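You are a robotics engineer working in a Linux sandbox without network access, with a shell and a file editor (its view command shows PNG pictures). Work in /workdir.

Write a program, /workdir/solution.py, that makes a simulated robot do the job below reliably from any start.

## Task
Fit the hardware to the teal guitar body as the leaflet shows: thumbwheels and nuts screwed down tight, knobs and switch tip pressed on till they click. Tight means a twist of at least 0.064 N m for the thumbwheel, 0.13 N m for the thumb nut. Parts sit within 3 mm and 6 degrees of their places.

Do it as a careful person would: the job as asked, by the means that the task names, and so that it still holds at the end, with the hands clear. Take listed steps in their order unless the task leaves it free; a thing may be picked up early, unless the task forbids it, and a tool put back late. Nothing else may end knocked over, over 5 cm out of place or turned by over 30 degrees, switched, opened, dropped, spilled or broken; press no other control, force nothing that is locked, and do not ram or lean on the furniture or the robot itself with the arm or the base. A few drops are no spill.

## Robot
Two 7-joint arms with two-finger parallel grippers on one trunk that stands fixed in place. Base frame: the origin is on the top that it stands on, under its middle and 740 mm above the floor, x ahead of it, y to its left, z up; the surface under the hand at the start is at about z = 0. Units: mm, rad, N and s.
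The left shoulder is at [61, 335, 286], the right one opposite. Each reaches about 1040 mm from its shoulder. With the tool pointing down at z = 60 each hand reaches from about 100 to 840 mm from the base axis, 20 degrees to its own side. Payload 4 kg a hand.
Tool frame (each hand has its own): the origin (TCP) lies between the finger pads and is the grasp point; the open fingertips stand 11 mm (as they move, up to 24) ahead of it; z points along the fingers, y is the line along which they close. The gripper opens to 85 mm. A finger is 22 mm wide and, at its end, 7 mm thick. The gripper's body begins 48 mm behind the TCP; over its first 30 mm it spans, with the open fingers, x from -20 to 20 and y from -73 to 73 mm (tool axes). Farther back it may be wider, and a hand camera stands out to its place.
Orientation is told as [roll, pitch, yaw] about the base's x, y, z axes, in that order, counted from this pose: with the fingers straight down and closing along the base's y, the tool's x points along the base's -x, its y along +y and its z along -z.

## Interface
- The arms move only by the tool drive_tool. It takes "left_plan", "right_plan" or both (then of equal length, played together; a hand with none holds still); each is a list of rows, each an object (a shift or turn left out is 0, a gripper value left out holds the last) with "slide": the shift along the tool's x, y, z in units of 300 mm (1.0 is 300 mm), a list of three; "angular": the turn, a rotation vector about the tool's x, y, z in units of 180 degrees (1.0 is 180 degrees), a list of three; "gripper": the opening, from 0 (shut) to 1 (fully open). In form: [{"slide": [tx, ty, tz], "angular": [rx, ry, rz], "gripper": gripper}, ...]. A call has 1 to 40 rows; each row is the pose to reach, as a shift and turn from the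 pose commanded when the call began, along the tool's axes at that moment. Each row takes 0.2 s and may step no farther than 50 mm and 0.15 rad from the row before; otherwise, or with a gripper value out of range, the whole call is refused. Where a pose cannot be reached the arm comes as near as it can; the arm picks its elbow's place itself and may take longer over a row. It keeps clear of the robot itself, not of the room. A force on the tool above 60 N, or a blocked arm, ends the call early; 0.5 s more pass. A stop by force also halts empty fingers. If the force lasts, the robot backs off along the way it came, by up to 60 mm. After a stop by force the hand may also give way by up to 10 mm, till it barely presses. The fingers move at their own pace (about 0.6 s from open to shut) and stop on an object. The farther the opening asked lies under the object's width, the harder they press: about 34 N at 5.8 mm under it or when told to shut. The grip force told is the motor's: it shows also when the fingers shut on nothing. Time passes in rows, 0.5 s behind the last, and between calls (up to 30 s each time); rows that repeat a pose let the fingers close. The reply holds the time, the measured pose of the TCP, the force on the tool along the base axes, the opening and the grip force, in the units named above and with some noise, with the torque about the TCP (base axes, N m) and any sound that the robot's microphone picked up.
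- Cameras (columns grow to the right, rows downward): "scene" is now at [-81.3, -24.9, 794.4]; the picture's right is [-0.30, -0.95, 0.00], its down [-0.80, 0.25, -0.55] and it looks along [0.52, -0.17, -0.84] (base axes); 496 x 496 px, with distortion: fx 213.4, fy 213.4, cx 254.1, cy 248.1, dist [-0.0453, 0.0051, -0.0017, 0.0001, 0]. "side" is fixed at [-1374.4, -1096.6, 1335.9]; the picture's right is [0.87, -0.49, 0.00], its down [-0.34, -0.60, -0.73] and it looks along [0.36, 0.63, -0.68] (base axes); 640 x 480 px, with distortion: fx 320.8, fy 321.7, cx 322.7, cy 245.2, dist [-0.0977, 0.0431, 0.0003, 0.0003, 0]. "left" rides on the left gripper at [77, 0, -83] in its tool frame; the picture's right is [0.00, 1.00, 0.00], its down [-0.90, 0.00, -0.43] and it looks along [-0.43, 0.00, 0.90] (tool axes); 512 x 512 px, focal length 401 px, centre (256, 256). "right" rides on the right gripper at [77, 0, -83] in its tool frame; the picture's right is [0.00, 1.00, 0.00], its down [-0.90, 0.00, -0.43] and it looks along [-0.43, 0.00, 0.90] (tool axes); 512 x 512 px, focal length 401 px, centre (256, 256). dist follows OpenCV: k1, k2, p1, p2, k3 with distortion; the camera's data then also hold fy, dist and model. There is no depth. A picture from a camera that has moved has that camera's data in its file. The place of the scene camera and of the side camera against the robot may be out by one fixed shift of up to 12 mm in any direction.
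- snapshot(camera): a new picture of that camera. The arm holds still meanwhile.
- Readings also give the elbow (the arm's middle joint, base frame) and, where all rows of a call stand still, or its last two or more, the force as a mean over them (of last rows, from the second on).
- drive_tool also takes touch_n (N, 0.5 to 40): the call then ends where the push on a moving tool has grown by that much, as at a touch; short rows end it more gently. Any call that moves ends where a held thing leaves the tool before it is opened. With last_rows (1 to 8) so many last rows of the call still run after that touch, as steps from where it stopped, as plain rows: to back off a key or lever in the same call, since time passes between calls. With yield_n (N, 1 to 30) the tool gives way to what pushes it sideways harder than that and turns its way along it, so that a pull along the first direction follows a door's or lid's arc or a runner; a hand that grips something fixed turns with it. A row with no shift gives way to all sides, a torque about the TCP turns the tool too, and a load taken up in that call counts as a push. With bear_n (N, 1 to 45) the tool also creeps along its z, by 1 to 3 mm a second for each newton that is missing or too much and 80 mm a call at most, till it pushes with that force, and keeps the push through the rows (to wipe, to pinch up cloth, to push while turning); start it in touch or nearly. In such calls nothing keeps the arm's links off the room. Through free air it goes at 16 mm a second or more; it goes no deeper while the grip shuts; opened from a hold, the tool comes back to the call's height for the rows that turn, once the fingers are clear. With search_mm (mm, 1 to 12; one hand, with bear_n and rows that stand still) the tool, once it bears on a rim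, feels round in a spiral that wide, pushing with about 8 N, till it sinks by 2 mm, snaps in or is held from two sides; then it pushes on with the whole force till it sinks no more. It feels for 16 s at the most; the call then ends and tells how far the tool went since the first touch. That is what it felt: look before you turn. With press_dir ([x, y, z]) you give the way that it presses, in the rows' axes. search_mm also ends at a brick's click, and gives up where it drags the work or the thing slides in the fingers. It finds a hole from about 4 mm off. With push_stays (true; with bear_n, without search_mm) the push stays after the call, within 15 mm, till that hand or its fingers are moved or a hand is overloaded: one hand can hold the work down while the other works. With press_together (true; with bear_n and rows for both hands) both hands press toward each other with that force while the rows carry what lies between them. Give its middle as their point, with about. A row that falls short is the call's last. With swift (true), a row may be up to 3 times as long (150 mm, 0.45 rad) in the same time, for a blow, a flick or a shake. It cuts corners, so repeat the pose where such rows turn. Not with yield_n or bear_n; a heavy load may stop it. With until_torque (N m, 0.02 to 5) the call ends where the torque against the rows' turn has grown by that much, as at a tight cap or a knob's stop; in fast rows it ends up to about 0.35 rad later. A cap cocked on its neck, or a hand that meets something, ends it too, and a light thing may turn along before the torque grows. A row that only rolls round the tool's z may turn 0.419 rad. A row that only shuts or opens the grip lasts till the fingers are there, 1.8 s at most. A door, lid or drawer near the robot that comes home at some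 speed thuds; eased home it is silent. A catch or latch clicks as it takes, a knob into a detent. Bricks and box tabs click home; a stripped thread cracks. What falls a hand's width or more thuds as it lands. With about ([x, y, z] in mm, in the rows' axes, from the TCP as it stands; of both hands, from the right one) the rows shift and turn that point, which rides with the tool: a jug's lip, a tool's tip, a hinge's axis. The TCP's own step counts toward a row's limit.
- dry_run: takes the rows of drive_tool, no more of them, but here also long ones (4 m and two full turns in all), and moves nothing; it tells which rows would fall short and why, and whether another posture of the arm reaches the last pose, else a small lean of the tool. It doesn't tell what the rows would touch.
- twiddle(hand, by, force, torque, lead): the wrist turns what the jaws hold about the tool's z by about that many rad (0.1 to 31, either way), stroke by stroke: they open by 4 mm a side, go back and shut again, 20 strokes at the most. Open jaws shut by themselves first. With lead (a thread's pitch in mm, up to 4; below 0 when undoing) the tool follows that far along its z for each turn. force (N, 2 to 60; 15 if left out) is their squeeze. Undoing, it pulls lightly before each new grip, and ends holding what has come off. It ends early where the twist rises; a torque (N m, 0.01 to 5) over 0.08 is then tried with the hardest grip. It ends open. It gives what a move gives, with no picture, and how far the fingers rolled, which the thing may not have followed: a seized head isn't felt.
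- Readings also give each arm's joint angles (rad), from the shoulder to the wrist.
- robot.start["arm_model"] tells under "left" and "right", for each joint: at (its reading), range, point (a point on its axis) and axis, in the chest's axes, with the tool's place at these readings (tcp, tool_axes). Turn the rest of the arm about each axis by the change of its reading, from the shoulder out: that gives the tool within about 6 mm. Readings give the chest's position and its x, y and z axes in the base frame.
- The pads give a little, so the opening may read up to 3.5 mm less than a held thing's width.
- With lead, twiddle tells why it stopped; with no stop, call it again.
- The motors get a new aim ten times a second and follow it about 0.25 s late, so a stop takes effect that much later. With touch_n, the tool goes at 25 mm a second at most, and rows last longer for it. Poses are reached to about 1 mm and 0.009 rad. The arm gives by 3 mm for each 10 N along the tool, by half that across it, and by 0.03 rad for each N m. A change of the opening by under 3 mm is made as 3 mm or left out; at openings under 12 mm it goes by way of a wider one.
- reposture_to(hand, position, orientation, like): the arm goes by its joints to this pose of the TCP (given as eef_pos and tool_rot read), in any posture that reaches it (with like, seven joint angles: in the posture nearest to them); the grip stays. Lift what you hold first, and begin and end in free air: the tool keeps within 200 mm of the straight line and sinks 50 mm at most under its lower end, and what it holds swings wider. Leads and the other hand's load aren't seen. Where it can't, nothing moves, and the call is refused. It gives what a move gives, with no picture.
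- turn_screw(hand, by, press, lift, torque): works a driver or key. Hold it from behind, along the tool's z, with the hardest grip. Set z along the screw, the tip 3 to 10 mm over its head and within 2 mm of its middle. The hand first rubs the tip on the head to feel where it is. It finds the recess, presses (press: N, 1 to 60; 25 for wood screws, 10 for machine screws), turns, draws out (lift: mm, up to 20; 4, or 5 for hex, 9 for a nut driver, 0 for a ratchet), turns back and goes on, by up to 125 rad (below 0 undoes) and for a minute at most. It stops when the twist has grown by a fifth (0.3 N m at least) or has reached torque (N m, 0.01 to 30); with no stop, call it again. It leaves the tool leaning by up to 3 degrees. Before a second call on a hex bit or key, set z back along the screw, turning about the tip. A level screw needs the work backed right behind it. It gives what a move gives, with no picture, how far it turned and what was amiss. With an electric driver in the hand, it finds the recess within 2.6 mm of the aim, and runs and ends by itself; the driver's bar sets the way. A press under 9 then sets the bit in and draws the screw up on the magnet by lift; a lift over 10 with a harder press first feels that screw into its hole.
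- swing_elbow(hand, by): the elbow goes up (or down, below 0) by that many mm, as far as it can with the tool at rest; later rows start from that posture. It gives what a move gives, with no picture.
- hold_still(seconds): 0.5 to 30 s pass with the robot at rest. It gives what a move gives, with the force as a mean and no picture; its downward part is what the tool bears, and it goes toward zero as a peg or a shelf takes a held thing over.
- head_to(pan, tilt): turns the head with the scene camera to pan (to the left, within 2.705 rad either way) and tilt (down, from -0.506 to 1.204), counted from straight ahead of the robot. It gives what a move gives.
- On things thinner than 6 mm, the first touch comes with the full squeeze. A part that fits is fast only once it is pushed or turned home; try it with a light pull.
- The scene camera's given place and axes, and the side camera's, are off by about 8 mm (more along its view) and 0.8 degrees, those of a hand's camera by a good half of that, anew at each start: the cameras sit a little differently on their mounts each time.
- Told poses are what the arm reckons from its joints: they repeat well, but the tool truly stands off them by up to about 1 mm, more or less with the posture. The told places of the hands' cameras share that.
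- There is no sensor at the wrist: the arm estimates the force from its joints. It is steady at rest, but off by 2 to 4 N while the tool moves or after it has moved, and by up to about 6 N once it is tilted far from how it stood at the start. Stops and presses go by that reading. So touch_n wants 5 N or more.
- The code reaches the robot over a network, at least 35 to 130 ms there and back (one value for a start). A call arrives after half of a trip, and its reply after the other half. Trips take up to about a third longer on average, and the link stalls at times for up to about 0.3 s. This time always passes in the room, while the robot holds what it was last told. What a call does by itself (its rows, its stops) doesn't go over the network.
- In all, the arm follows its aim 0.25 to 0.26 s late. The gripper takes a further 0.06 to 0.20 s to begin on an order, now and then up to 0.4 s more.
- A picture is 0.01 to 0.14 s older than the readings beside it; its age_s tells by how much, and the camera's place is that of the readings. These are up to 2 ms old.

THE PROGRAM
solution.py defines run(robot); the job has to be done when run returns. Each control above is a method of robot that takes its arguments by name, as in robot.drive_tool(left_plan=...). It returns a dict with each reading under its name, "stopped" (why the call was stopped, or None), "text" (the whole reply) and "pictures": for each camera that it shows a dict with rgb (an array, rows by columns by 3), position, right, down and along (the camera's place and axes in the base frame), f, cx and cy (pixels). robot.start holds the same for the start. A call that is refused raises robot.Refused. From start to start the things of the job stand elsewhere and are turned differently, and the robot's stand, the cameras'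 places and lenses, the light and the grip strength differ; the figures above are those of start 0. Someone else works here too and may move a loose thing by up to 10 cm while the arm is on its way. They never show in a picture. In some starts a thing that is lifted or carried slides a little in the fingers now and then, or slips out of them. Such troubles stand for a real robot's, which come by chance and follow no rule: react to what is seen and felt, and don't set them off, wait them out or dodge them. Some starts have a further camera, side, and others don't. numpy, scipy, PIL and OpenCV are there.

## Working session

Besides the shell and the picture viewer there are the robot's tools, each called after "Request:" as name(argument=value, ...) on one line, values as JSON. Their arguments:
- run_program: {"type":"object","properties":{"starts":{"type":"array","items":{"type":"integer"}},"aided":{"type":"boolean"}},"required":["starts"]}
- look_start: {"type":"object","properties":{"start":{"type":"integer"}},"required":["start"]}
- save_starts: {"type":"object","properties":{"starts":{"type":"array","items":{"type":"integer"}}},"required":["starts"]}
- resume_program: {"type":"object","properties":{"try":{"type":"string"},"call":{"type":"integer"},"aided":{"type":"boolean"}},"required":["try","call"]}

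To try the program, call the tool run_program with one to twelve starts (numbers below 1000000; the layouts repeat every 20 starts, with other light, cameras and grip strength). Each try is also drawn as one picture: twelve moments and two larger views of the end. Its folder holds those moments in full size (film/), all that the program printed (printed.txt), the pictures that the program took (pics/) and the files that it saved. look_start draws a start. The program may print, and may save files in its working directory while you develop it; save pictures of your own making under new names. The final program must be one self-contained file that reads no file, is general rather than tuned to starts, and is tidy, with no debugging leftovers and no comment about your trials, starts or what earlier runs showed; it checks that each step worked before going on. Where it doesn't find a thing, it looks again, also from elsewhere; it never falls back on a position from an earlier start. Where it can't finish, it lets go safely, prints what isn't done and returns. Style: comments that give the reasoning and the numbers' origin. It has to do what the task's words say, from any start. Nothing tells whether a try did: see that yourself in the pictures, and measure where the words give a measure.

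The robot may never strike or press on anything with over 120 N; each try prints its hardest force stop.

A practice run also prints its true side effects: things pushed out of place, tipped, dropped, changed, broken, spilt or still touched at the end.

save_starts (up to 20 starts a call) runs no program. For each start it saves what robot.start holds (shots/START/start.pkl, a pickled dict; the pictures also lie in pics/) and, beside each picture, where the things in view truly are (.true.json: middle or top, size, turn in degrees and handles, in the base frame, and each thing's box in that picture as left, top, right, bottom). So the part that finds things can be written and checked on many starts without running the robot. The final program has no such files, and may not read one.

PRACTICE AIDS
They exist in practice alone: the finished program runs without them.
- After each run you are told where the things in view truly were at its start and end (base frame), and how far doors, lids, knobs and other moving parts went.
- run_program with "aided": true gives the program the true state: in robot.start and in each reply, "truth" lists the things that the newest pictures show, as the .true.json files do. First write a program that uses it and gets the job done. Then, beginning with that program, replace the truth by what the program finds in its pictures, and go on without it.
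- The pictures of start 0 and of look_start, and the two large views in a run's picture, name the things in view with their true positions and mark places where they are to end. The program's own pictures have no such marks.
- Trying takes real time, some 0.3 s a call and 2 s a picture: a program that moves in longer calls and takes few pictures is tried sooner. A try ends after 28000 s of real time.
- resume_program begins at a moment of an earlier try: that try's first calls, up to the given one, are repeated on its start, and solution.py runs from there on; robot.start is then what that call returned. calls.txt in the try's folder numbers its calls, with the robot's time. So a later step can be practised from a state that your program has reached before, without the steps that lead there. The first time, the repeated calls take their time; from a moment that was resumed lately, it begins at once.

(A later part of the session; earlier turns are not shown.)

```bash
cd /workdir; cat src/j_bench.py
```

```text
# ---------------------------------------------------------------- getting about over the bench

HIGH = 305.0    # with the TCP this high the fingers pass over everything on the bench
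# Places on the table to look at, in the body's frame: parts lie up to 520 mm along and 310 mm across from it.
SURVEY = [(-520, -90), (-520, 90), (-370, 230), (-370, 0), (-370, -230), (-170, -230), (-170, 0), (-170, 230),
          (40, -230), (260, -230), (260, 0), (260, 230), (440, 230), (440, 0), (440, -230)]
# Views for calibrating a camera: the wrist's roll, the lean, the distance, and the place on the body.
# Different rolls tell the camera's shift from the body's, different leans its tilt from its shift.
CALIBRATION = [(-1.9, 0, 200, 60, 25), (-1.3, 0.5, 230, 90, -25), (-0.6, -0.2, 180, 40, 0), (0, 0.5, 190, 30, 30),
               (0, 0.1, 160, 70, -30), (0.6, -0.2, 240, 60, 0), (1.3, 0.5, 200, 40, -25), (1.9, 0, 190, 80, 25)]

Choice = collections.namedtuple('Choice', 'cost pose')
Move = collections.namedtuple('Move', 'cost arm part width pick target')
NO_CHOICE = Choice(math.inf, None)


def aimed(spot, heading, lean, distance=None):
    """The tool pose from which the hand's camera looks at spot; with no distance, from HIGH."""
    axes = tool_axes(heading, lean)
    along, offset = axes @ HAND_CAMERA.R[:, 2], axes @ HAND_CAMERA.p
    return Pose(spot - (distance or (spot[2] - offset[2] - HIGH) / along[2]) * along - offset, axes)


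class Bench:
    """What is known of the bench, and how the arms get about over it."""

    def __init__(self, robot):
        self.robot = robot
        self.arms = [Arm(robot, 'left'), Arm(robot, 'right')]
        self.body = None
        self.room = None
        self.parts = []
        self.plank = []         # the rest on which the pickguard and the switch ring are kept
        self.overviews = []
        self.first_views = []   # the survey's pictures,
        self.origins = []       # and the parts as they stood in them
        self.phantoms = []      # what looked like a part from afar but not from near, once for each time
        self.failures = []      # tool poses that did not work out

    # ---- obstacles

    def things(self, but=None):
        """All that has a known shape, as prisms."""
        loads = [arm.load for arm in self.arms]
        shapes = [(OUTLINE, 0, 0)] + FITTINGS
        return ([Prism(self.body.apply(lifted(polygon, 0)), self.body.p[2] + top, 0.7) for polygon, _, top in shapes]
                + self.plank + [part.prism() for part in self.parts if part is not but and part not in loads])

    def obstacles(self, but=None):
        everywhere = box(4000, 4000)
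        if self.room is not None:
            return ROBOT_FEET + MAST + self.things(but) + [self.room, Prism(everywhere, 0), Prism(self.room.mat, MAT_TOP, 8)]
        # Before the survey all is taken as filled up to the leaflet's height, and the wall as close behind it.
        wall = [] if self.body is None else [Prism(box(2000, 4000, self.body.p[0] + 1350), 2000)]
        return ROBOT_FEET + MAST + wall + [Prism(everywhere, 270)]

    def other(self, arm):
        return self.arms[arm is self.arms[0]]

    def idle_arm(self, arm):
        """The other arm as it will stand while this one works."""
        other = self.other(arm)
        return other.rods(other.parking(), other.elbow_for(other.parking())[1])

    @staticmethod
    def clearance(arm, poses, hand, obstacles, margin=0.0):
        centres, radii = arm.balls(poses, hand)
        return np.min([obstacle.gaps(centres, radii + margin).min(1) for obstacle in obstacles], 0)

    # ---- travel

    def go(self, arm, goal, but=None):
        """Take the arm to goal by a free way, with the other arm parked."""
        self.park(self.other(arm))
        if not (self.travel(arm, goal, but) or self.to_middle(arm) and self.travel(arm, goal, but)):
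            self.failures.append(goal)
            raise Trouble(f'the {arm.name} arm has no free way to {goal.p.round()}')

    def park(self, arm):
        def parks():
            return any(self.travel(arm, arm.parking(azimuth)) for azimuth in (1.2, 1.0, 1.4))

        arm.parked = arm.parked or parks() or self.to_middle(arm) and parks()

    def to_middle(self, arm):
        """From low over the body there are ways under the other arm and past the mast that others lack."""
        if self.room is None or np.linalg.norm(arm.aim.p - self.body.p) < 150:
            return False
        poses = [Pose(self.body.p + UP * 85, tool_axes(heading)) for heading in np.arange(8) * math.pi / 4]
        return any(self.travel(arm, pose) for pose in sorted(poses, key=arm.strain)[:3])

    def travel(self, arm, goal, but=None):
        """Returns whether there was a free way."""
        arm.raise_elbow()
        hand, other = arm.hand(), self.other(arm)
        obstacles = self.obstacles(but) + other.rods(other.pose, other.read('elbow'))
        # Up and down it may be as tight as at the ends; across, 7 mm are kept from everything if that can be.
        tight = min(0, self.clearance(arm, [arm.aim, goal], hand, obstacles).min()) - 0.5
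        for margin in (7, 1):
            refusals = 0
            for up, across, down in arm.routes(goal):
                in_place = across[0].gap(across[-1]) < (2, 0.02)
                if (refusals < 12 and (in_place or self.clearance(arm, across, hand, obstacles, margin).min() > 0)
                        and self.clearance(arm, up + down, hand, obstacles).min() > tight):
                    rows = paced(up) + paced(across) + paced(down)
                    if arm.can_follow(rows):
                        arm.parked = False
                        stopped = arm.drive(rows)
                        if stopped:
                            raise Trouble(f'the {arm.name} arm was stopped on its way: {stopped}')
                        return True
                    refusals += 1
        log('   no way', arm.name, goal.p)  # DEV
        return False

    # ---- looking round

    def look_from(self, arm, choices):
        """A picture from the best of these poses that the arm gets to, in a list; none if there is no such pose."""
        choices = [Choice(cost + arm.strain(pose), pose) for cost, pose in choices if arm.strain(pose) < math.inf]
        if choices:
            gaps = self.clearance(arm, [pose for _, pose in choices], arm.hand(), self.obstacles() + self.idle_arm(arm), 9)
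            ranked = sorted((cost + max(0, 1 - gap / AMPLE), k) for k, ((cost, _), gap) in enumerate(zip(choices, gaps)) if gap > 0)
            for _, k in ranked[:3]:
                with contextlib.suppress(Trouble):
                    self.go(arm, choices[k].pose)
                    return [arm.look()]
                arm.check_load()
        log('   no view')  # DEV
        return []

    def overview(self, arm, spot):
        """Look at a place from high up, as straight down as the arm allows."""
        if arm.load is None and arm.width < FULL_OPEN - 3 and arm.aim.p[2] > 150:
            arm.grip(FULL_OPEN)
        roll = arm.polar(arm.aim)[5]
        poses = [(lean, aimed(spot, heading, lean)) for heading in np.arange(16) * math.pi / 8
                 for lean in (-0.3, -0.15, 0, 0.2, 0.45, 0.65, 0.85)]
        return self.look_from(arm, [Choice(2 * abs(lean - CAMERA_TILT) + 0.2 * abs(arm.polar(pose)[5] - roll), pose)
                                    for lean, pose in poses])

    def nearer_arm(self, spot):
        return min(self.arms, key=lambda arm: np.linalg.norm(spot - arm.shoulder))

    def survey_spots(self):
        return [self.body.apply([u, v, -BODY_TOP]) for u, v in SURVEY]

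    def find_body(self):
        """Find the body with the head's camera; failing that, with the arms out of the way and the head turned."""
        grid, yaws = Grid((0, -800), (800, 800), 5), np.radians(np.arange(-180, 180, 4))
        score, body = spot_body(View(self.robot.start['pictures']['scene']), grid, yaws)
        for pan in (0, -0.6, 0.6):
            if score > 0.6:
                break
            for arm in self.arms:
                self.park(arm)
            self.robot.head_to(pan=pan, tilt=1.0)
            picture = self.robot.snapshot(camera='scene')['pictures']['scene']
            score, body = max((score, body), spot_body(View(picture), grid, yaws), key=lambda match: match[0])
        if score < 0.4:
            raise Trouble('the teal body is not in view')
        self.body = body

    def refind_body(self, arm):
        """Look at the whole body from above, in case it has been moved. Returns the pictures."""
        views = self.overview(arm, self.body.p)
        for view in views:
            score, body = respot_body(view, self.body, 130)
            log('body from above', score, body.p, body.yaw)  # DEV
            if score > 0.45:
                self.set_body(body)
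        return views

    def set_body(self, body):
        self.body = body
        for part in self.parts:
            if part.seat is not None:
                part.pose = body @ part.seat

    def calibrate(self, arm):
        for _ in range(3):
            views = []
            for roll, best_lean, distance, u, v in CALIBRATION:
                poses = [(lean, aimed(self.body.apply([u, v, 0]), heading, lean, distance))
                         for heading in np.arange(24) * math.pi / 12 for lean in (-0.2, 0, 0.25, 0.5)]
                views += self.look_from(arm, [Choice(2 * abs(arm.polar(pose)[5] - roll) + 2 * abs(lean - best_lean), pose)
                                              for lean, pose in poses])
            if len(views) > 3:
                mount, body, share = calibrate(views, self.body)
                log('calibrated', arm.name, mount[:3], np.degrees(mount[3:]), body.p, np.degrees(body.yaw), share, len(views))  # DEV
                if share > 0.75:
                    arm.mount = mount
                    self.set_body(body)
                    return
            self.refind_body(arm)
        raise Trouble(f'the {arm.name} camera does not show the recesses of the body where they should be')

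    def survey(self):
        """Map the bench from high up, calibrate both hand cameras on the body, and find the parts."""
        self.find_body()
        seen = {}
        for arm in self.arms:
            seen[arm] = self.refind_body(arm)
            spots = [spot for spot in self.survey_spots() if self.nearer_arm(spot) is arm]
            for spot in spots[::-arm.side]:
                seen[arm] += self.overview(arm, spot)
            arm.grey = mat_colour(seen[arm], self.body)
            for view in seen[arm]:
                view.grey = arm.grey
            self.overviews += seen[arm]
        self.map_room()
        for arm in self.arms[::-1]:
            self.calibrate(arm)
            for view in seen[arm]:
                view.remount(arm.mount)
        postures = [(kind.standing, 1 + kind.rest) for kind in LEAFLET_ORDER] + [(TIP.lying, 1)]
        self.adopt(search(self.overviews, postures, self.room, False), 0.42)
        self.first_views, self.origins = list(self.overviews), [part.prism() for part in self.parts]
        self.room = None
        self.map_room()
        log_state(self)  # DEV

    def map_room(self):
        prisms = self.origins + self.plank + [part.prism() for part in self.parts]
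        self.room = Room(self.overviews, self.body, prisms, self.room)

    def look_round(self, part):
        """Room that no camera has looked through counts as filled, so more pictures may open a way to a part."""
        for by in ((0, 0, 0), (50, 0, 0), (0, 50, 0), (-50, 0, 0), (0, -50, 0)):
            self.overviews += self.overview(self.nearer_arm(part.middle), part.middle + by)
        self.map_room()

    def free_seats(self, kind):
        return [seat for seat in kind.seats if not any(part.home is seat for part in self.parts)]

    def could_be(self, part):
        """Whether a part seen here is still missing, is on the table or the body, and is not where another is."""
        kind, middle = part.kind, part.middle
        # The table begins under the robot.
        on_table = -30 < middle[0] < self.room.wall
        over_body = self.things()[0].gaps(middle[None] * [1, 1, 0], 1.0)[0] < 0
        # Parts are laid out apart; later they may have fallen against each other, or onto their seat.
        core = middle + (0.3 if self.origins else 0.8) * (part.pose.apply(kind.corners) - middle)
        taken = any(other.prism().gaps(np.vstack([core, middle]) * [1, 1, 0], 0.01).min() < 0 for other in self.parts)
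        on_seat = any(np.linalg.norm((self.body.local(middle) - seat.p)[:2]) < 5 for seat in self.free_seats(kind))
        return (on_table and over_body == (middle[2] > 30) and (on_seat or not taken) and self.doubts(part) < 2
                and len(kind.seats) > sum(other.kind is kind for other in self.parts))

    def adopt(self, found, least):
        """Take over the best of these (score, part). Returns whether there was any."""
        count = len(self.parts)
        for score, part in sorted(found, key=lambda item: -item[0]):
            if score > least and self.could_be(part):
                self.ground(part)
                self.parts.append(part)
                log('found', part.kind.name, part.middle, round(part.frame.yaw, 2), 'lies' * int(part.lies), 'inverted' * int(part.inverted), score)  # DEV
        kept = [part.pose.apply(lifted(box(100, 24) if part.kind is GUARD else circle(24), 0))
                for part in self.parts if part.kind.rest and 8 < part.frame.p[2] < 20]
        if kept and any(part.kind.rest for part in self.parts[count:]):
            self.plank = [Prism(hull(np.vstack(kept)), self.room.floor(kept[0].mean(0)) + GUARD.rest, 0.5)]
        return len(self.parts) > count

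    def likelihood(self, part, views):
        """0 to 1. A part looks right from all sides, is hardly inside other things, and is new since the survey."""
        posture, edges = part.posture, part.posture.edges.moved(part.frame)
        views = [view for view in views if view.shows(view.project(edges.points)).mean() > 0.6]
        if not views:
            return 0.0
        frame, match = locate(views, part.kind.edges.moved(posture.offset), part.frame,
                              [1, 1, 0.5, 0, 0, 0.05 * bool(posture.period)])
        part.pose = frame @ posture.offset
        score = np.median(match * [paint_fits(view, posture, frame) for view in views])
        crowded = min(thing.gaps(part.middle[None], 0.0)[0] for thing in ROBOT_FEET + [self.room]) < 0
        if all(np.linalg.norm(origin.middle - part.middle[:2]) > 10 for origin in self.origins):
            shifts = np.array(list(itertools.product(span(3, 1.5), span(3, 1.5), [0])))
            before = max(agreement(view, edges, shifts).max() for view in self.first_views) / len(edges.points)
            score *= 1 - max(0, before - 0.3)    # mere grain agrees by up to 0.3
        return score * (0.6 if crowded else 1) * (0.8 if len(views) < 2 else 1)

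    def doubts(self, part):
        """How often this part has been looked for in vain at its place."""
        return sum(other.kind is part.kind and np.linalg.norm(other.middle - part.middle) < 10 for other in self.phantoms)

    def ground(self, part):
        """Planning goes by the floors' true heights, so the few mm that pictures are off are taken out."""
        floor, foot = self.room.floor(part.middle), part.frame.p[2]
        for level in (floor, floor + part.kind.rest, self.body.p[2]):
            if abs(level - foot) < 4:
                part.pose = part.pose.shifted(UP * (level - foot))
                break

    def seek(self, kind, near=None):
        """Look for a missing part round the place where it last was, and then all over the bench."""
        postures = [(posture, floor) for posture in kind.postures for floor in (1, self.body.p[2])]
        postures += [(kind.standing, 1 + kind.rest)] * bool(kind.rest)
        spots = sorted(self.survey_spots() + [self.body.p], key=lambda spot: self.nearer_arm(spot).parked)
        rounds = [spots[k:k + 4] for k in range(0, len(spots), 4)]
        if near is not None:
            rounds[:0] = near + [(0, 0, 0), (40, 40, 0)], near + [(110, 0, 0), (0, 130, 0), (-110, 0, 0), (0, -130, 0)]
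        views, guesses = [], [Part(kind, self.body @ seat) for seat in self.free_seats(kind)]
        for places in rounds:
            new = [view for spot in places for view in self.overview(self.nearer_arm(spot), spot * [1, 1, 0])]
            views += new
            guesses += [part for _, part in search(new, postures, self.room, True) if self.could_be(part)][:10]
            found = [(self.likelihood(part, views), part) for part in guesses]
            log('seek', kind.name, [(round(float(s), 2), *p.middle.round().tolist()) for s, p in sorted(found, key=lambda i: -i[0])[:3]])  # DEV
            # Parts come to 0.65 and more, look-alikes to under 0.5; a doubtful one is tried only in the end.
            if self.adopt(found, 0.33 if places is rounds[-1] else 0.55):
                return
        self.phantoms.clear()
        raise Trouble(f'no {kind.name} is to be seen on the bench')

    # ---- choosing grips

    def easiest(self, arm, poses, hand, obstacles):
        """Of these tool poses, the one that is best reached straight from above."""
        strains = [max(arm.strain(pose), arm.strain(pose.shifted(50 * UP))) for pose in poses]
        choices = [Choice(strain, pose) for strain, pose in zip(strains, poses) if strain < math.inf]
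        if not choices:
            return NO_CHOICE
        columns = [pose.shifted(rise * UP) for _, pose in choices for rise in (0, 15, 40, 75)]
        gaps = self.clearance(arm, columns, hand, obstacles + self.idle_arm(arm)).reshape(-1, 4).min(1)
        rated = [Choice(strain + 2 * max(0, 1 - gap / AMPLE) ** 2 + self.bad_luck(pose), pose)
                 for (strain, pose), gap in zip(choices, gaps) if gap > 0]
        return min(rated, key=lambda choice: choice.cost, default=NO_CHOICE)

    def handiest(self, poses, hand, obstacles):
        """The arm that gets best to one of these poses, and that pose. Changing arms takes time."""
        choices = {arm: self.easiest(arm, poses, hand, obstacles) for arm in self.arms}
        arm = min(choices, key=lambda arm: choices[arm].cost + 0.3 * arm.parked)
        if choices[arm].pose is None:
            raise Trouble(f'neither hand gets to {poses[0].p.round()}')
        return arm, choices[arm].pose

    def bad_luck(self, pose):
        """What has failed once is tried in another way if there is one."""
        return sum(1.5 for failure in self.failures
                   if np.linalg.norm((failure.p - pose.p)[:2]) < 15 and failure.gap(pose)[1] < 0.35)

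    @staticmethod
    def releases(kind, held, target):
        """The tool poses that put a part held like this at target, with the hand on top and the fingers level."""
        _, across, along = (target.R[2] @ kind.turns @ held.R.T).T
        return [target @ Pose(R=axes) @ held.inverse() for axes in kind.turns[(abs(across) < 0.15) & (along < -0.44)]]

    def placing(self, arm, kind, held, width, target, obstacles):
        """The tool pose at which to let go. It may be a little high where the fingers have no room."""
        # On the body a part has to be 2.5 mm into its guide before it is let go.
        guided = kind.entry - self.body.local(target.p)[2] - 2.5
        best, poses = NO_CHOICE, self.releases(kind, held, target)
        for drop in (0, 2.2, 4, 5.6, 6.8):
            if drop <= guided and 0.15 * drop < best.cost:
                cost, pose = self.easiest(arm, [pose.shifted(drop * UP) for pose in poses],
                                          hand_balls(width, SPARE), obstacles)
                best = min(best, Choice(cost + 0.15 * drop, pose), key=lambda choice: choice.cost)
        return best

    def moves(self, part, targets):
        """For each of the targets that the part can be taken to in one grip, the easiest way to do so."""
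        obstacles, options, frame = self.obstacles(part), grips(part, part.needs_both_hands), part.frame
        turns = [frame] if part.lies else [frame @ alike for alike in part.kind.alike]
        nominal = [(frame @ grip.tool).inverse() @ part.pose for grip in options]

        @functools.cache
        def picking(k, arm):
            poses = [turned @ options[k].tool for turned in turns]
            return self.easiest(arm, poses, hand_balls(options[k].width, SPARE), obstacles)

        for target in targets:
            best = Move(math.inf, None, part, 0, None, target)
            for (k, grip), arm in itertools.product(enumerate(options), self.arms):
                cost = grip.cost + 0.3 * arm.parked
                if (cost < best.cost and self.releases(part.kind, nominal[k], target)
                        and cost + picking(k, arm).cost < best.cost):
                    picking_cost, pick = picking(k, arm)
                    cost += picking_cost + self.placing(arm, part.kind, gripped(pick, part), grip.width, target, obstacles).cost
                    if cost < best.cost:
                        best = Move(cost, arm, part, grip.width, pick, target)
            if best.arm:
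                yield best

    def free_spots(self, part, near):
        """Level, roomy places on the table for this part, the handiest first and 60 mm apart."""
        room, radius = self.room, part.kind.radius
        points = room.grid.at(0)[::2, ::2][room.flat[::2, ::2] > radius + 8]
        gaps = np.min([thing.gaps(points, radius + 20) for thing in self.things(part) + ROBOT_FEET + [room]], 0)
        spots = []
        for k in np.argsort(np.linalg.norm((points - near)[:, :2], axis=1) - 6 * np.minimum(gaps, 30)):
            if gaps[k] > 0 and len(spots) < 30 and all(np.linalg.norm(points[k] - spot) > 60 for spot in spots):
                spots.append(points[k] + UP * room.floor(points[k]))
        return spots

    def next_move(self, part, seat):
        """Straight to its seat if one grip does it; else to a place on the table from which one does."""
        kind, target = part.kind, self.body @ seat
        if part.needs_both_hands:
            return next(self.moves(part, [part.pose]), None)
        for move in self.moves(part, [target] * part.stands):
            return move
        spots = self.free_spots(part, (part.middle + target.p) / 2 if part.stands else part.middle)
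        if not part.inverted:
            yaws = np.arange(0, kind.period or 0.1, math.pi / 4)
            for move in self.moves(part, [upright(spot, yaw) for spot in spots for yaw in yaws]):
                if any(self.moves(Part(kind, move.target), [target])):
                    return move
        if not part.stands:
            # It cannot be stood up in one grip, so it is first laid down with its hole where a hand can lean towards.
            own = part.frame.inverse() @ part.pose if part.lies else kind.lying.offset
            laid = [Part(kind, upright(spot, yaw) @ own) for spot in spots[:12] for yaw in np.arange(8) * math.pi / 4]
            ranked = sorted((onward.cost + k / 100, k) for k, other in enumerate(laid)
                            for onward in self.moves(other, [other.frame]))
            return next(self.moves(part, [laid[k].pose for _, k in ranked[:20]]), None)
        return None
```

```bash
cd /workdir; cat src/k_work.py
```

```text
# ---------------------------------------------------------------- measuring from near

HOVER = 22.0    # how far over a thing the hand stops to look


class Inspector(Bench):
    """Measures parts and seats with the camera of the hand that is going to work on them."""

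    def hover_over(self, part, pose):
        """pose raised till the fingertips are HOVER above the part."""
        return pose.shifted(UP * (part.prism().top + HOVER - pose.apply([0, 0, tip_reach(0)])[2]))

    def look_twice(self, arm, hover, points, but=None):
        """Two pictures of these points for depth, the second from hover.

        The tool's axes stay as they will be for the work, so that errors of arm and camera cancel."""
        heading = turn_z(math.atan2(hover.R[1, 0], hover.R[0, 0]))
        # Set back by 55 mm the camera is nearly over the thing.
        poses = [hover.shifted(heading @ shift) for shift in (
            (-55, 0, 5), (-55, 0, 40), (-30, 45, 25), (-30, -45, 25), (0, 45, 40), (0, -45, 40), (45, 0, 40), (0, 0, 70))]
        views = self.look_from(arm, [Choice(k / 2 + 5 * (1 - share), pose) for k, (pose, share)
                                     in enumerate(zip(poses, arm.would_show(poses, points))) if share > 0.4])
        self.go(arm, hover, but)
        return views + [arm.look()]

    def missing(self, part):
        self.parts.remove(part)
        self.phantoms.append(part)
        print(f'The {part.kind.name} is not at {part.middle[:2].round()}; looking for it.')
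        self.seek(part.kind, part.middle)

    def refit_loose(self, arm, part, pose):
        """Measure a loose part from over this tool pose. Returns the last picture, or None if it is not there."""
        kind, before, doubts = part.kind, part.pose, self.doubts(part)
        views = self.look_twice(arm, self.hover_over(part, pose), before.apply(kind.corners), part)
        floor = self.room.floor(part.middle)
        match = part.measure(views, kind.edges, 6, span(1.5, 1.5), floor).mean()
        if len(kind.marks) and not part.lies:
            # Glare may hide the marks too, but then their edges still match.
            marked = any(shows_marks(view, kind, part.frame) for view in views)
            if marked if part.inverted else not marked and match < 0.6:
                part.swap_ends()
                match = part.measure(views, kind.edges, 3, span(1.5, 1.5), floor).mean()
        paint = max(paint_fits(view, part.posture, part.frame) for view in views)
        log('loose', kind.name, 'at', part.middle, 'off', part.pose.p - before.p, round(wrap(part.pose.yaw - before.yaw), 3), 'match', match, 'paint', round(paint, 2))  # DEV
        log_fit(views, kind, part.pose)  # DEV
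        # Good fits match by 0.65 and more. What has been found here a second time is believed more readily.
        if match < (0.35 if doubts else 0.5) or paint < 0.3 * (match < 0.7 or not doubts):
            part.pose = before
            self.missing(part)
            return None
        if kind in PRESSED_ON and not part.lies:
            if all(part.shows_hole(view, 0 if part.inverted else kind.height) for view in views) != part.inverted:
                part.swap_ends()
        return views[-1]

    def tell_ends(self, part):
        """Look at one end of a lying part to see whether that is the one with the hole, if a hand gets there."""
        kind, obstacles = part.kind, self.obstacles(part)
        poses = [self.hover_over(part, part.frame @ Pose(R=tool_axes(heading + skew, lean)) @ Pose(-UP * 24))
                 for heading in (0, math.pi) for skew in (0, -0.3, 0.3, -0.55, 0.55) for lean in (-0.25, 0)]
        part.ends_tried = True
        arm, pose = self.handiest(poses, hand_balls(2 * kind.radius, 30), obstacles)
        arm.grip(2 * kind.radius + 30)
        view = self.refit_loose(arm, part, pose)
        if view is not None:
            facing_top = part.pose.local(view.camera.p)[2] > 0
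            if part.shows_hole(view, kind.height * facing_top) == facing_top:
                part.swap_ends()
            part.ends_known = True
            self.ground(part)

    def refit_held(self, arm, view):
        """Measure how the part sits in the fingers: it may have slid or turned between the pads."""
        kind, tool = arm.load.kind, view.tool
        pads = tool @ Pose(UP * (tip_reach(arm.width) - 4))
        own = pads.inverse() @ tool @ arm.held
        normal = unit(np.cross(tool.R[:, 1], pads.p - view.camera.p))
        axes = np.column_stack([normal, tool.R[:, 1], np.cross(normal, tool.R[:, 1])])
        # One picture does not tell how far away the part is, so that is left out of the fit.
        skew = 0.01 * bool(kind.period)
        fits = []
        for pitch, play in (((0,), 0.002), (span(0.44, 0.04), 0.03)):
            spread = [1, 0.6, 0.02, skew, play, skew]
            pose, _ = locate([view], kind.edges.moved(own), pads, spread, axes, x=span(8), pitch=pitch)
            # The grip is known to 0.35 mm. What the part is off by more, it has slid downwards.
            off = (pose.p - pads.p) @ normal
            way = 0.35 ** 2 * normal + max(0, 4 * off ** 2 - 0.35 ** 2) * normal[2] * UP
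            pose = pose.shifted(off * (way / (way @ normal) - normal))
            fits.append(locate([view], kind.edges.moved(own), pose, spread, axes))
        log('held', kind.name, *[x for pose, match in fits for x in (pads.local(pose.p), Rotation.from_matrix(pads.R.T @ pose.R).as_rotvec(degrees=True), match, '|')])  # DEV
        (straight_on, plain_match), (turned, match) = fits
        arm.held = gripped(tool, Part(kind, (turned if match[0] > plain_match[0] + 0.1 else straight_on) @ own))
        log_fit([view], kind, tool @ arm.held)  # DEV

    def landmarks(self, views):
        """The edges of the body and of the fitted parts that these pictures can show."""
        fitted = [part for part in self.parts if part.seat is not None]
        shapes = [(None, LANDMARKS.moved(self.body))] + [(part, part.kind.proud.moved(part.pose)) for part in fitted]
        kept = []
        for owner, edges in shapes:
            rays = np.array([unit(view.camera.p - edges.points) for view in views])
            points = edges.points + rays * np.array([0, 3, 7, 12, 18, 26])[:, None, None, None]
            shown = np.any([view.shows(view.project(edges.points)) for view in views], 0)
            for part in fitted:
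                if part is not owner:
                    shown &= part.prism().gaps(points, 0.01).min((0, 1)) > 0
            kept.append(edges[shown])
        return join(kept)

    def refit_body(self, views, seat, kind, poses, least=0.45):
        """Measure the body's pose at a seat, past a part of this kind with these poses in the pictures.

        Returns whether it is about where it was."""
        views = [copy.copy(view) for view in views]
        for view, pose in zip(views, poses):
            view.usable = view.usable.copy()
            for corners in kind.blocks:
                view.hide(pose.apply(corners), 4)
        at = self.body @ seat
        edges = self.landmarks(views).moved(at.inverse())
        found, match = locate(views, edges, at, [1, 1, 1, 0, 0, 0.01], x=span(4), y=span(4), z=span(1), yaw=span(0.01, 0.01))
        log('body', 'off', found.p - at.p, round(np.degrees(wrap(found.yaw - at.yaw)), 2), 'match', match, 'points', len(edges.points))  # DEV
        if match.max() >= least:
            self.set_body(found @ seat.inverse())
        return match.max() >= least

    def regain_body(self, arm):
        """Find the body from above, and then its fittings. Returns whether it has been moved."""
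        before, views = self.body, self.refind_body(arm)
        views += self.look_from(arm, [Choice(abs(lean - 0.3), aimed(self.body.p, heading, lean, 260))
                                      for heading in np.arange(12) * math.pi / 6 for lean in (0, 0.3, 0.6)])
        if views:
            edges = self.landmarks(views).moved(self.body.inverse())
            found, match = locate(views, edges, self.body, [1, 1, 1, 0, 0, 0.01],
                                  x=span(9, 1.5), y=span(9, 1.5), yaw=span(0.06, 0.012))
            log('regained', found.p - before.p, np.degrees(found.yaw - before.yaw), match)  # DEV
            self.set_body(found)
        distance, angle = before.gap(self.body)
        return distance > 3 or angle > 0.02

    def examine(self, arm, hover, part, seat):
        """Measure where a part is on its seat, and count it as fitted if all is right."""
        kind = part.kind
        views = self.look_twice(arm, hover, part.pose.apply(kind.corners), part)
        if not self.refit_body(views, seat, kind, [part.pose] * 2) and self.regain_body(arm):
            raise Trouble('the body has been moved')
        part.pose = home = min((self.body @ seat @ alike for alike in kind.alike), key=lambda pose: pose.gap(part.pose)[1])
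        match = part.measure(views, kind.proud, 2, np.arange(-2, kind.entry - seat.p[2] + 2), home.p[2] - 1)
        off, angle = home.local(part.pose.p), home.gap(part.pose)[1]
        log('seat', kind.name, 'off', off, 'angle', round(np.degrees(angle), 1), 'match', match)  # DEV
        log_fit(views, kind, part.pose)  # DEV
        if match.mean() < 0.4:
            self.missing(part)
        # Two thirds of the 3 mm and 6 degrees allowed leave room for the measurement's own error.
        elif np.linalg.norm(off * [1, 1, 1 if off[2] > 0 else 0.5]) < 2 and angle < 0.07:
            if part.fast or kind not in (*THREADS, *PRESSED_ON):
                part.home, part.seat = seat, self.body.inverse() @ part.pose


# ---------------------------------------------------------------- the work

STAND_OFF = 150.0   # how far back one hand waits before it takes a part from the other


def corner_first(entry, held):
    """Tool poses that hook a pickup into its cavity, from the pose at which it is level with the rim.

    It has 0.6 mm of play a side, and caught on the rim it turns in the fingers and wedges. Tilted, one
    corner enters with 2 mm to spare; laid against the cavity's corner it then levels out inside."""
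    level = entry @ held
    # The corner that is away from the hand, so that the tilt stands the hand up.
    x, y, _ = np.where(entry.R[:, 2] @ level.R > 0, 1, -1)
    corner = Pose((19 * x, 35 * y, 0))
    return [level @ corner @ Pose((out * x, out * y, z), turn(tilt * np.array([-0.065 * y, 0.11 * x, 0])))
            @ corner.inverse() @ held.inverse()
            for tilt, out, z in ((1, -1.5, 3), (1, -1.5, -2.5), (1, 1.3, -2.5), (0.5, 1.3, -2.5), (0, 1.3, -2.5), (0, 0, -4))]


class Fitter(Inspector):
    """Picks, places, screws and presses, and looks whether each has worked."""

    # ---- taking and putting down

    def take(self, move):
        """Returns whether the hand now holds the part."""
        arm, part = move.arm, move.part
        planned, posture = part.frame, part.posture
        arm.grip(move.width + SPARE)
        if self.refit_loose(arm, part, move.pick) is None:
            return False
        pick = part.frame @ planned.inverse() @ move.pick
        if pick.gap(move.pick)[0] > 4 or part.posture is not posture:
            self.ground(part)
            return False
        self.failures.append(pick)
        if not arm.can_follow(straight(arm.aim, pick)):
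            raise Trouble(f'the {arm.name} arm does not get down to the {part.kind.name}')
        above = self.hover_over(part, pick).p[2] - HOVER - pick.p[2]
        arm.approach(pick, (above + 11, above + 3))
        short = arm.feel(pick, step=3)
        log('down', round(short, 2), arm.pose.p - pick.p, 'lift', arm.lift)  # DEV
        if short > 2:
            raise Trouble(f'the fingers met something {short:.0f} mm above the grip on the {part.kind.name}')
        self.shut(arm, part, move.width, pick)
        self.failures.pop()
        arm.slide(arm.aim.shifted(UP * 36))
        return True

    @staticmethod
    def shut(arm, part, width, pick):
        arm.grip(0)
        arm.settle()
        log('shut', round(arm.width, 1), 'of', width, 'moved', arm.pose.p - pick.p, 'lift', arm.lift)  # DEV
        # The pads give, so the opening reads up to 3.5 mm less than the width.
        if not -4.5 < arm.width - width < 2:
            raise Trouble(f'the fingers shut to {arm.width:.0f} mm on a {part.kind.name} of {width:.0f} mm')
        # The pads bring the part to their middle; the other two ways it stays as the hand met it.
        arm.load, arm.holding = part, arm.width
        arm.held = gripped(pick, part).shifted(arm.pose.local(pick.p) * [1, 0, 1])

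    def let_go(self, arm):
        """Open the fingers and go straight up, clear of the part."""
        part, arm.load = arm.load, None
        part.pose, part.ends_tried = arm.pose @ arm.held, False
        arm.grip(arm.holding + 1.5 + SPARE)
        arm.slide(self.hover_over(part, arm.aim))

    def put_down(self, arm, target):
        """Stand or lay what the hand holds on the table."""
        part = arm.load
        _, pose = self.placing(arm, part.kind, arm.held, arm.holding + 1.5, target, self.obstacles())
        if pose is None:
            raise Trouble(f'there is no room to put the {part.kind.name} down')
        release = pose @ arm.held
        self.go(arm, pose.shifted(UP * 40))
        self.refit_held(arm, arm.look())
        pose = release @ arm.held.inverse()
        arm.approach(pose, (18, 6))
        unloaded = arm.lift
        short = arm.feel(pose.shifted(-UP * 1.2))
        log('put down', round(short, 2), arm.lift - unloaded)  # DEV
        arm.ease(unloaded)
        self.let_go(arm)
        part.pose = Pose(part.pose.p, release.R).shifted(UP * (self.room.floor(part.middle) - part.frame.p[2]))

    def set_aside(self, arm):
        """Put what the hand holds down wherever there is room, upright if the grip allows."""
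        kind, spots = arm.load.kind, self.free_spots(arm.load, (arm.pose.p + arm.shoulder) / 2)
        for posture, spot, k in itertools.product((kind.standing, kind.lying, kind.inverted), spots, range(4)):
            if arm.load is not None:
                with contextlib.suppress(Trouble):
                    self.put_down(arm, upright(spot, k * QUARTER) @ posture.offset)
                arm.check_load()

    def meeting(self, giver):
        """Where the held part can be passed on: the giver's pose, and the other hand's grip from the part's top."""
        taker, held, mine = self.other(giver), giver.held, hand_balls(giver.width, SPARE)

        def cost(grip):
            theirs = hand_balls(grip.width, SPARE)
            between = (held @ grip.tool).apply(theirs[:, :3])[:, None] - mine[:, :3]
            return grip.cost - min((np.linalg.norm(between, axis=-1) - theirs[:, 3:] - mine[:, 3]).min(), 20) / 5

        grip = min(grips(Part(giver.load.kind, Pose()), True), key=cost)
        steps = np.arange(16) * math.pi / 8
        turns = [turn_z(yaw) @ turn_y(tilt) @ tool_axes(roll) for yaw in steps for tilt in steps[1:5] for roll in steps]
        options = []
        for place, axes in itertools.product(((420, 0, 200), (450, 130, 330), (450, -130, 330)), turns):
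            pose = Pose(place, axes)
            stops = [(arm, tool @ Pose(-UP * back)) for back in (0, STAND_OFF)
                     for arm, tool in ((giver, pose), (taker, pose @ held @ grip.tool))]
            # Neither hand points upwards or reaches across from the other's side.
            if all(stop.R[2, 2] < 0.2 and arm.side * stop.R[1, 2] < 0.05 for arm, stop in stops):
                strain = sum(arm.strain(stop) for arm, stop in stops)
                options += [(strain + place[2] / 100 + self.bad_luck(pose), pose, stops)] * (strain < math.inf)
        obstacles = self.obstacles()
        for _, pose, stops in sorted(options, key=lambda option: option[0]):
            if all(self.clearance(arm, [stop], mine, obstacles, 10)[0] > 0 for arm, stop in stops):
                return pose, grip
        raise Trouble(f'there is no room to turn the {giver.load.kind.name} over')

    def hand_over(self, giver):
        """Turn a long part the right way up: the other hand takes it from its top and puts it down."""
        part, taker = giver.load, self.other(giver)
        pose, grip = self.meeting(giver)
        self.failures.append(pose)
        self.go(giver, pose)
        self.refit_held(giver, giver.look())
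        part.pose = giver.pose @ giver.held
        pick = part.pose @ grip.tool
        taker.grip(grip.width + SPARE)
        if not self.travel(taker, pick @ Pose(-UP * STAND_OFF)):
            raise Trouble(f'the {taker.name} hand has no free way to the other')
        try:
            taker.slide(pick @ Pose(-UP * 35))
            taker.settle()
            taker.feel(pick, step=3)
            log('met', taker.pose.local(pick.p), np.degrees(taker.pose.gap(pick)[1]), taker.read('contact_force'))  # DEV
            if taker.pose.gap(pick)[0] > 2.5:
                raise Trouble(f'the {taker.name} hand does not get round the {part.kind.name}')
            self.shut(taker, part, grip.width, pick)
            giver.load = None
        finally:
            # Whichever hand does not have the part backs out.
            leaving = giver if taker.load is part else taker
            leaving.grip(max(leaving.width, grip.width) + SPARE)
            leaving.slide(leaving.aim @ Pose(-UP * STAND_OFF))
        self.failures.pop()
        self.set_aside(taker)

    # ---- fitting

    def line_up(self, arm, seat):
        """Bring the held part over its seat and measure both. Returns the tool pose at which to let go."""
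        kind, least = arm.load.kind, 0.45
        for _ in range(4):
            _, pose = self.placing(arm, kind, arm.held, arm.holding + 1.5, self.body @ seat, self.obstacles())
            if pose is None:
                raise Trouble(f'the {kind.name} cannot be brought to its seat in this grip')
            release = self.body.inverse() @ pose @ arm.held
            hover = pose.shifted(UP * (max(kind.entry, 8) + HOVER - release.p[2]))
            views = self.look_twice(arm, hover, (self.body @ seat).apply(kind.corners))
            self.refit_held(arm, views[-1])
            if not self.refit_body(views, seat, kind, [view.tool @ arm.held for view in views], least):
                # If it is where it was after all, the pictures are merely poor.
                least = 0.45 if self.regain_body(arm) else 0.2
                continue
            goal = self.body @ release @ arm.held.inverse()
            distance, angle = goal.gap(pose)
            if distance < 5 and angle < 0.08:
                return goal
        raise Trouble(f'the {kind.name} and its seat are not seen clearly enough')

    def insert(self, arm, seat):
        """Lower the held part onto its seat, press it on if it is of that kind, and let go."""
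        part, kind = arm.load, arm.load.kind
        goal = self.line_up(arm, seat)

        def depth(pose):
            return kind.entry - self.body.local((pose @ arm.held).p)[2]

        entry, full = goal.shifted(UP * depth(goal)), kind.entry - seat.p[2]
        # A threaded part stops where its thread begins, and one that is pressed on 2 mm before its click.
        wanted = min(depth(goal), full - THREADS.get(kind, 2 * (kind in PRESSED_ON))) - 1.2
        arm.approach(entry, (16, 11, 7, 3.5))
        unloaded, arm.heard_click = arm.lift, False
        log('above', arm.pose.p - entry.p, np.degrees(arm.pose.gap(goal)[1]), 'depth wanted', wanted)  # DEV
        lead_in = corner_first(entry, arm.held) if kind in PICKUPS else []
        arm.feel(*lead_in, goal.shifted(-UP * 1.2 * (depth(goal) > full - 1)))
        log('lowered', arm.pose.p - entry.p, np.degrees(arm.pose.gap(goal)[1]), 'depth', depth(arm.pose), 'force', arm.read('contact_force'), 'lift', arm.lift - unloaded)  # DEV
        if depth(arm.pose) < wanted:
            arm.slide(Pose(arm.aim.p, goal.R))
            arm.push(10, search_mm=6 if self.bad_luck(goal) else 4)
            log('searched', arm.pose.p - entry.p, 'depth', depth(arm.pose), 'force', arm.read('contact_force'))  # DEV
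        if depth(arm.pose) < min(wanted, 6):
            self.failures.append(goal)
            arm.ease(unloaded)
            arm.slide(arm.aim.shifted(UP * HOVER))
            raise Trouble(f'the {kind.name} does not go onto its seat')
        # The pads hold about 27 N along the fingers; off its shaft, so much would turn the part over.
        for force in (19, 26):
            if kind in PRESSED_ON and not arm.heard_click and (force < 20 or depth(arm.pose) > wanted):
                arm.push(force)
                log('pressed', force, 'depth', depth(arm.pose), arm.heard_click)  # DEV
        part.fast = kind in PRESSED_ON and arm.heard_click
        arm.ease(unloaded)
        log('eased', 'depth', depth(arm.pose), 'lift', arm.lift - unloaded)  # DEV
        self.let_go(arm)
        self.examine(arm, arm.aim, part, seat)

    def started(self, kind, seat):
        """The part that is on this seat's post or shaft and only needs screwing or pressing home, if any."""
        for part in self.parts:
            if part.kind is kind and part.seat is None and kind in (*THREADS, *PRESSED_ON):
                x, y, z = self.body.local(part.pose.p) - seat.p
                if math.hypot(x, y) < 2.2 and -4 < z < kind.entry - seat.p[2] - 1 and part.pose.R[2, 2] > 0.99:
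                    return part
        return None

    def come_over(self, part, seat, hold):
        """Bring a hand upright over a started part and look again. Returns the arm and its pose for this hold."""
        tool = tool_for(hold, 0, -PAD_HALF)
        poses = [part.frame @ alike @ tool for alike in part.kind.alike]
        arm, pose = self.handiest(poses, hand_balls(hold.width, SPARE), self.obstacles(part))
        arm.grip(2 * part.kind.radius + SPARE)
        self.examine(arm, self.hover_over(part, pose), part, seat)
        return arm, Pose([*self.body.apply(seat.p)[:2], part.pose.p[2] + tool.p[2]], pose.R)

    def tighten(self, part, seat):
        kind = part.kind
        arm, pose = self.come_over(part, seat, holds(kind)[0])
        if self.started(kind, seat) is not part:
            return
        way = max(0, self.body.local(part.pose.p)[2] - seat.p[2])
        arm.approach(pose, (kind.height + 14, kind.height + 7, kind.height + 2))
        if arm.feel(pose, step=3) > 2:
            raise Trouble(f'the fingers do not get round the {kind.name}')
        turns, stopped = 0.0, None
        for _ in range(14):
            # One turn a call. The arm does not follow steps as fine as the thread, so it is set down in between.
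            before, stopped = stopped, arm.call('twiddle', hand=arm.name, by=2 * math.pi, lead=PITCH, force=25,
                                                torque=TORQUES[kind])
            rolled = float(re.search(r'fingers rolled: *(-?[\d.]+)', arm.reply['text']).group(1))
            turns += rolled / (2 * math.pi)
            arm.settle()
            log('twiddled', rolled, stopped, 'off', arm.pose.p - pose.p, 'way', way, 'width', arm.width, 'F', arm.read('contact_force'))  # DEV
            # A single stop may be a mere snag; tight is what stops again without turning on.
            if before and stopped and rolled < 0.3:
                part.fast = 'torque' in stopped
                break
            axes = turn_z(arm.pose.yaw - pose.yaw) @ pose.R
            arm.slide(Pose(pose.p - UP * min(turns * PITCH, way), axes))
        arm.grip(2 * kind.radius + SPARE)
        arm.slide(self.hover_over(part, arm.aim))
        self.examine(arm, self.hover_over(part, pose), part, seat)

    def press_home(self, part, seat):
        """Press with the shut fingertips on a part that has not clicked in the grip."""
        arm, pose = self.come_over(part, seat, Hold(0, 0, 0, 0, 0, part.kind.height))
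        if self.started(part.kind, seat) is not part:
            return
        arm.grip(0)
        arm.approach(pose, (12, 4))
        unloaded, arm.heard_click = arm.lift, False
        arm.feel(pose.shifted(-UP * 6))
        arm.push(36)
        log('pressed home', arm.pose.p - pose.p, arm.heard_click)  # DEV
        arm.ease(unloaded)
        arm.slide(self.hover_over(part, arm.aim))
        # Having borne more than any of these fits needs, it is judged by its height alone.
        part.fast = True
        arm.grip(2 * part.kind.radius + SPARE)
        self.examine(arm, arm.aim, part, seat)

    # ---- the job

    def step_towards(self, kind, seat):
        """Do the next thing that brings a part of this kind nearer to being fitted."""
        for arm in self.arms:
            if arm.load is not None:
                return self.insert(arm, seat)
        part = self.started(kind, seat)
        if part is not None:
            return (self.tighten if kind in THREADS else self.press_home)(part, seat)
        loose = [part for part in self.parts if part.kind is kind and part.seat is None]
        if not loose:
            return self.seek(kind)
        for part in loose:
            if part.lies and kind in PRESSED_ON and not part.ends_known and not part.ends_tried:
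                return self.tell_ends(part)
        moves = [move for move in (self.next_move(part, seat) for part in loose) if move]
        if not moves:
            # Either more pictures open a way, or it is no such part and is looked for anew.
            self.look_round(loose[0])
            if self.next_move(loose[0], seat) is None:
                self.missing(loose[0])
            raise Trouble(f'no hand had room to take a {kind.name}')
        target = self.body @ seat
        move = min(moves, key=lambda move: move.cost + 3 * (move.target.gap(target)[0] > 1))
        log('move', kind.name, move.arm.name, 'cost', round(move.cost, 2), 'w', move.width, 'lean', round(math.asin(move.pick.R[2, 0]), 2), 'from', move.part.middle, 'to', move.target.p)  # DEV
        if not self.take(move):
            return None
        if move.target.gap(target)[0] < 1:
            return self.insert(move.arm, seat)
        if move.part.needs_both_hands:
            return self.hand_over(move.arm)
        return self.put_down(move.arm, move.target)

    def recover(self, arm, regrip):
        """After trouble: look for what has fallen, and get an empty hand up out of whatever it is in."""
        arm.settle()
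        part = arm.load
        if arm.lost_load:
            arm.load, part.pose = None, arm.pose @ arm.held
            self.parts.remove(part)
            arm.slide(arm.aim.shifted(UP * 30 * (arm.aim.p[2] < 130)))
            self.seek(part.kind, part.middle)
        elif part is not None and (regrip or not part.stands):
            self.set_aside(arm)
        elif part is None and not arm.parked and arm.aim.p[2] < 130:
            arm.grip(arm.width + SPARE)
            arm.slide(arm.aim.shifted(UP * 40))

    def fit(self, kind, seat):
        troubles = 0
        for _ in range(24):
            if seat not in self.free_seats(kind):
                return
            log_step(self, kind, seat)  # DEV
            try:
                self.step_towards(kind, seat)
            except Trouble as trouble:
                log('TROUBLE', trouble)  # DEV
                troubles += 1
                if troubles > 7:
                    raise
                print(f'Trying again: {trouble}.')
                for arm in self.arms:
                    with contextlib.suppress(Trouble):
                        self.recover(arm, troubles % 2 == 0)
        raise Trouble(f'the {kind.name} does not end up fitted')

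    def finish(self):
        """Put down whatever is still held, take the hands away and tell what is not done."""
        for arm in self.arms:
            with contextlib.suppress(Trouble):
                if arm.load is not None:
                    self.set_aside(arm)
            if arm.lost_load:
                arm.load = None
        for arm in self.arms * 2:
            with contextlib.suppress(Trouble):
                self.park(arm)
        undone = [kind.name for kind in LEAFLET_ORDER for _ in self.free_seats(kind)]
        print('Not done: ' + ', '.join(undone) + '.' if undone else 'All parts are fitted.')


def run(robot):
    fitter = Fitter(robot)
    try:
        fitter.survey()
        for kind in LEAFLET_ORDER:
            for seat in kind.seats:
                fitter.fit(kind, seat)
    except Trouble as trouble:
        print(f'Stopped: {trouble}.')
    finally:
        fitter.finish()
```

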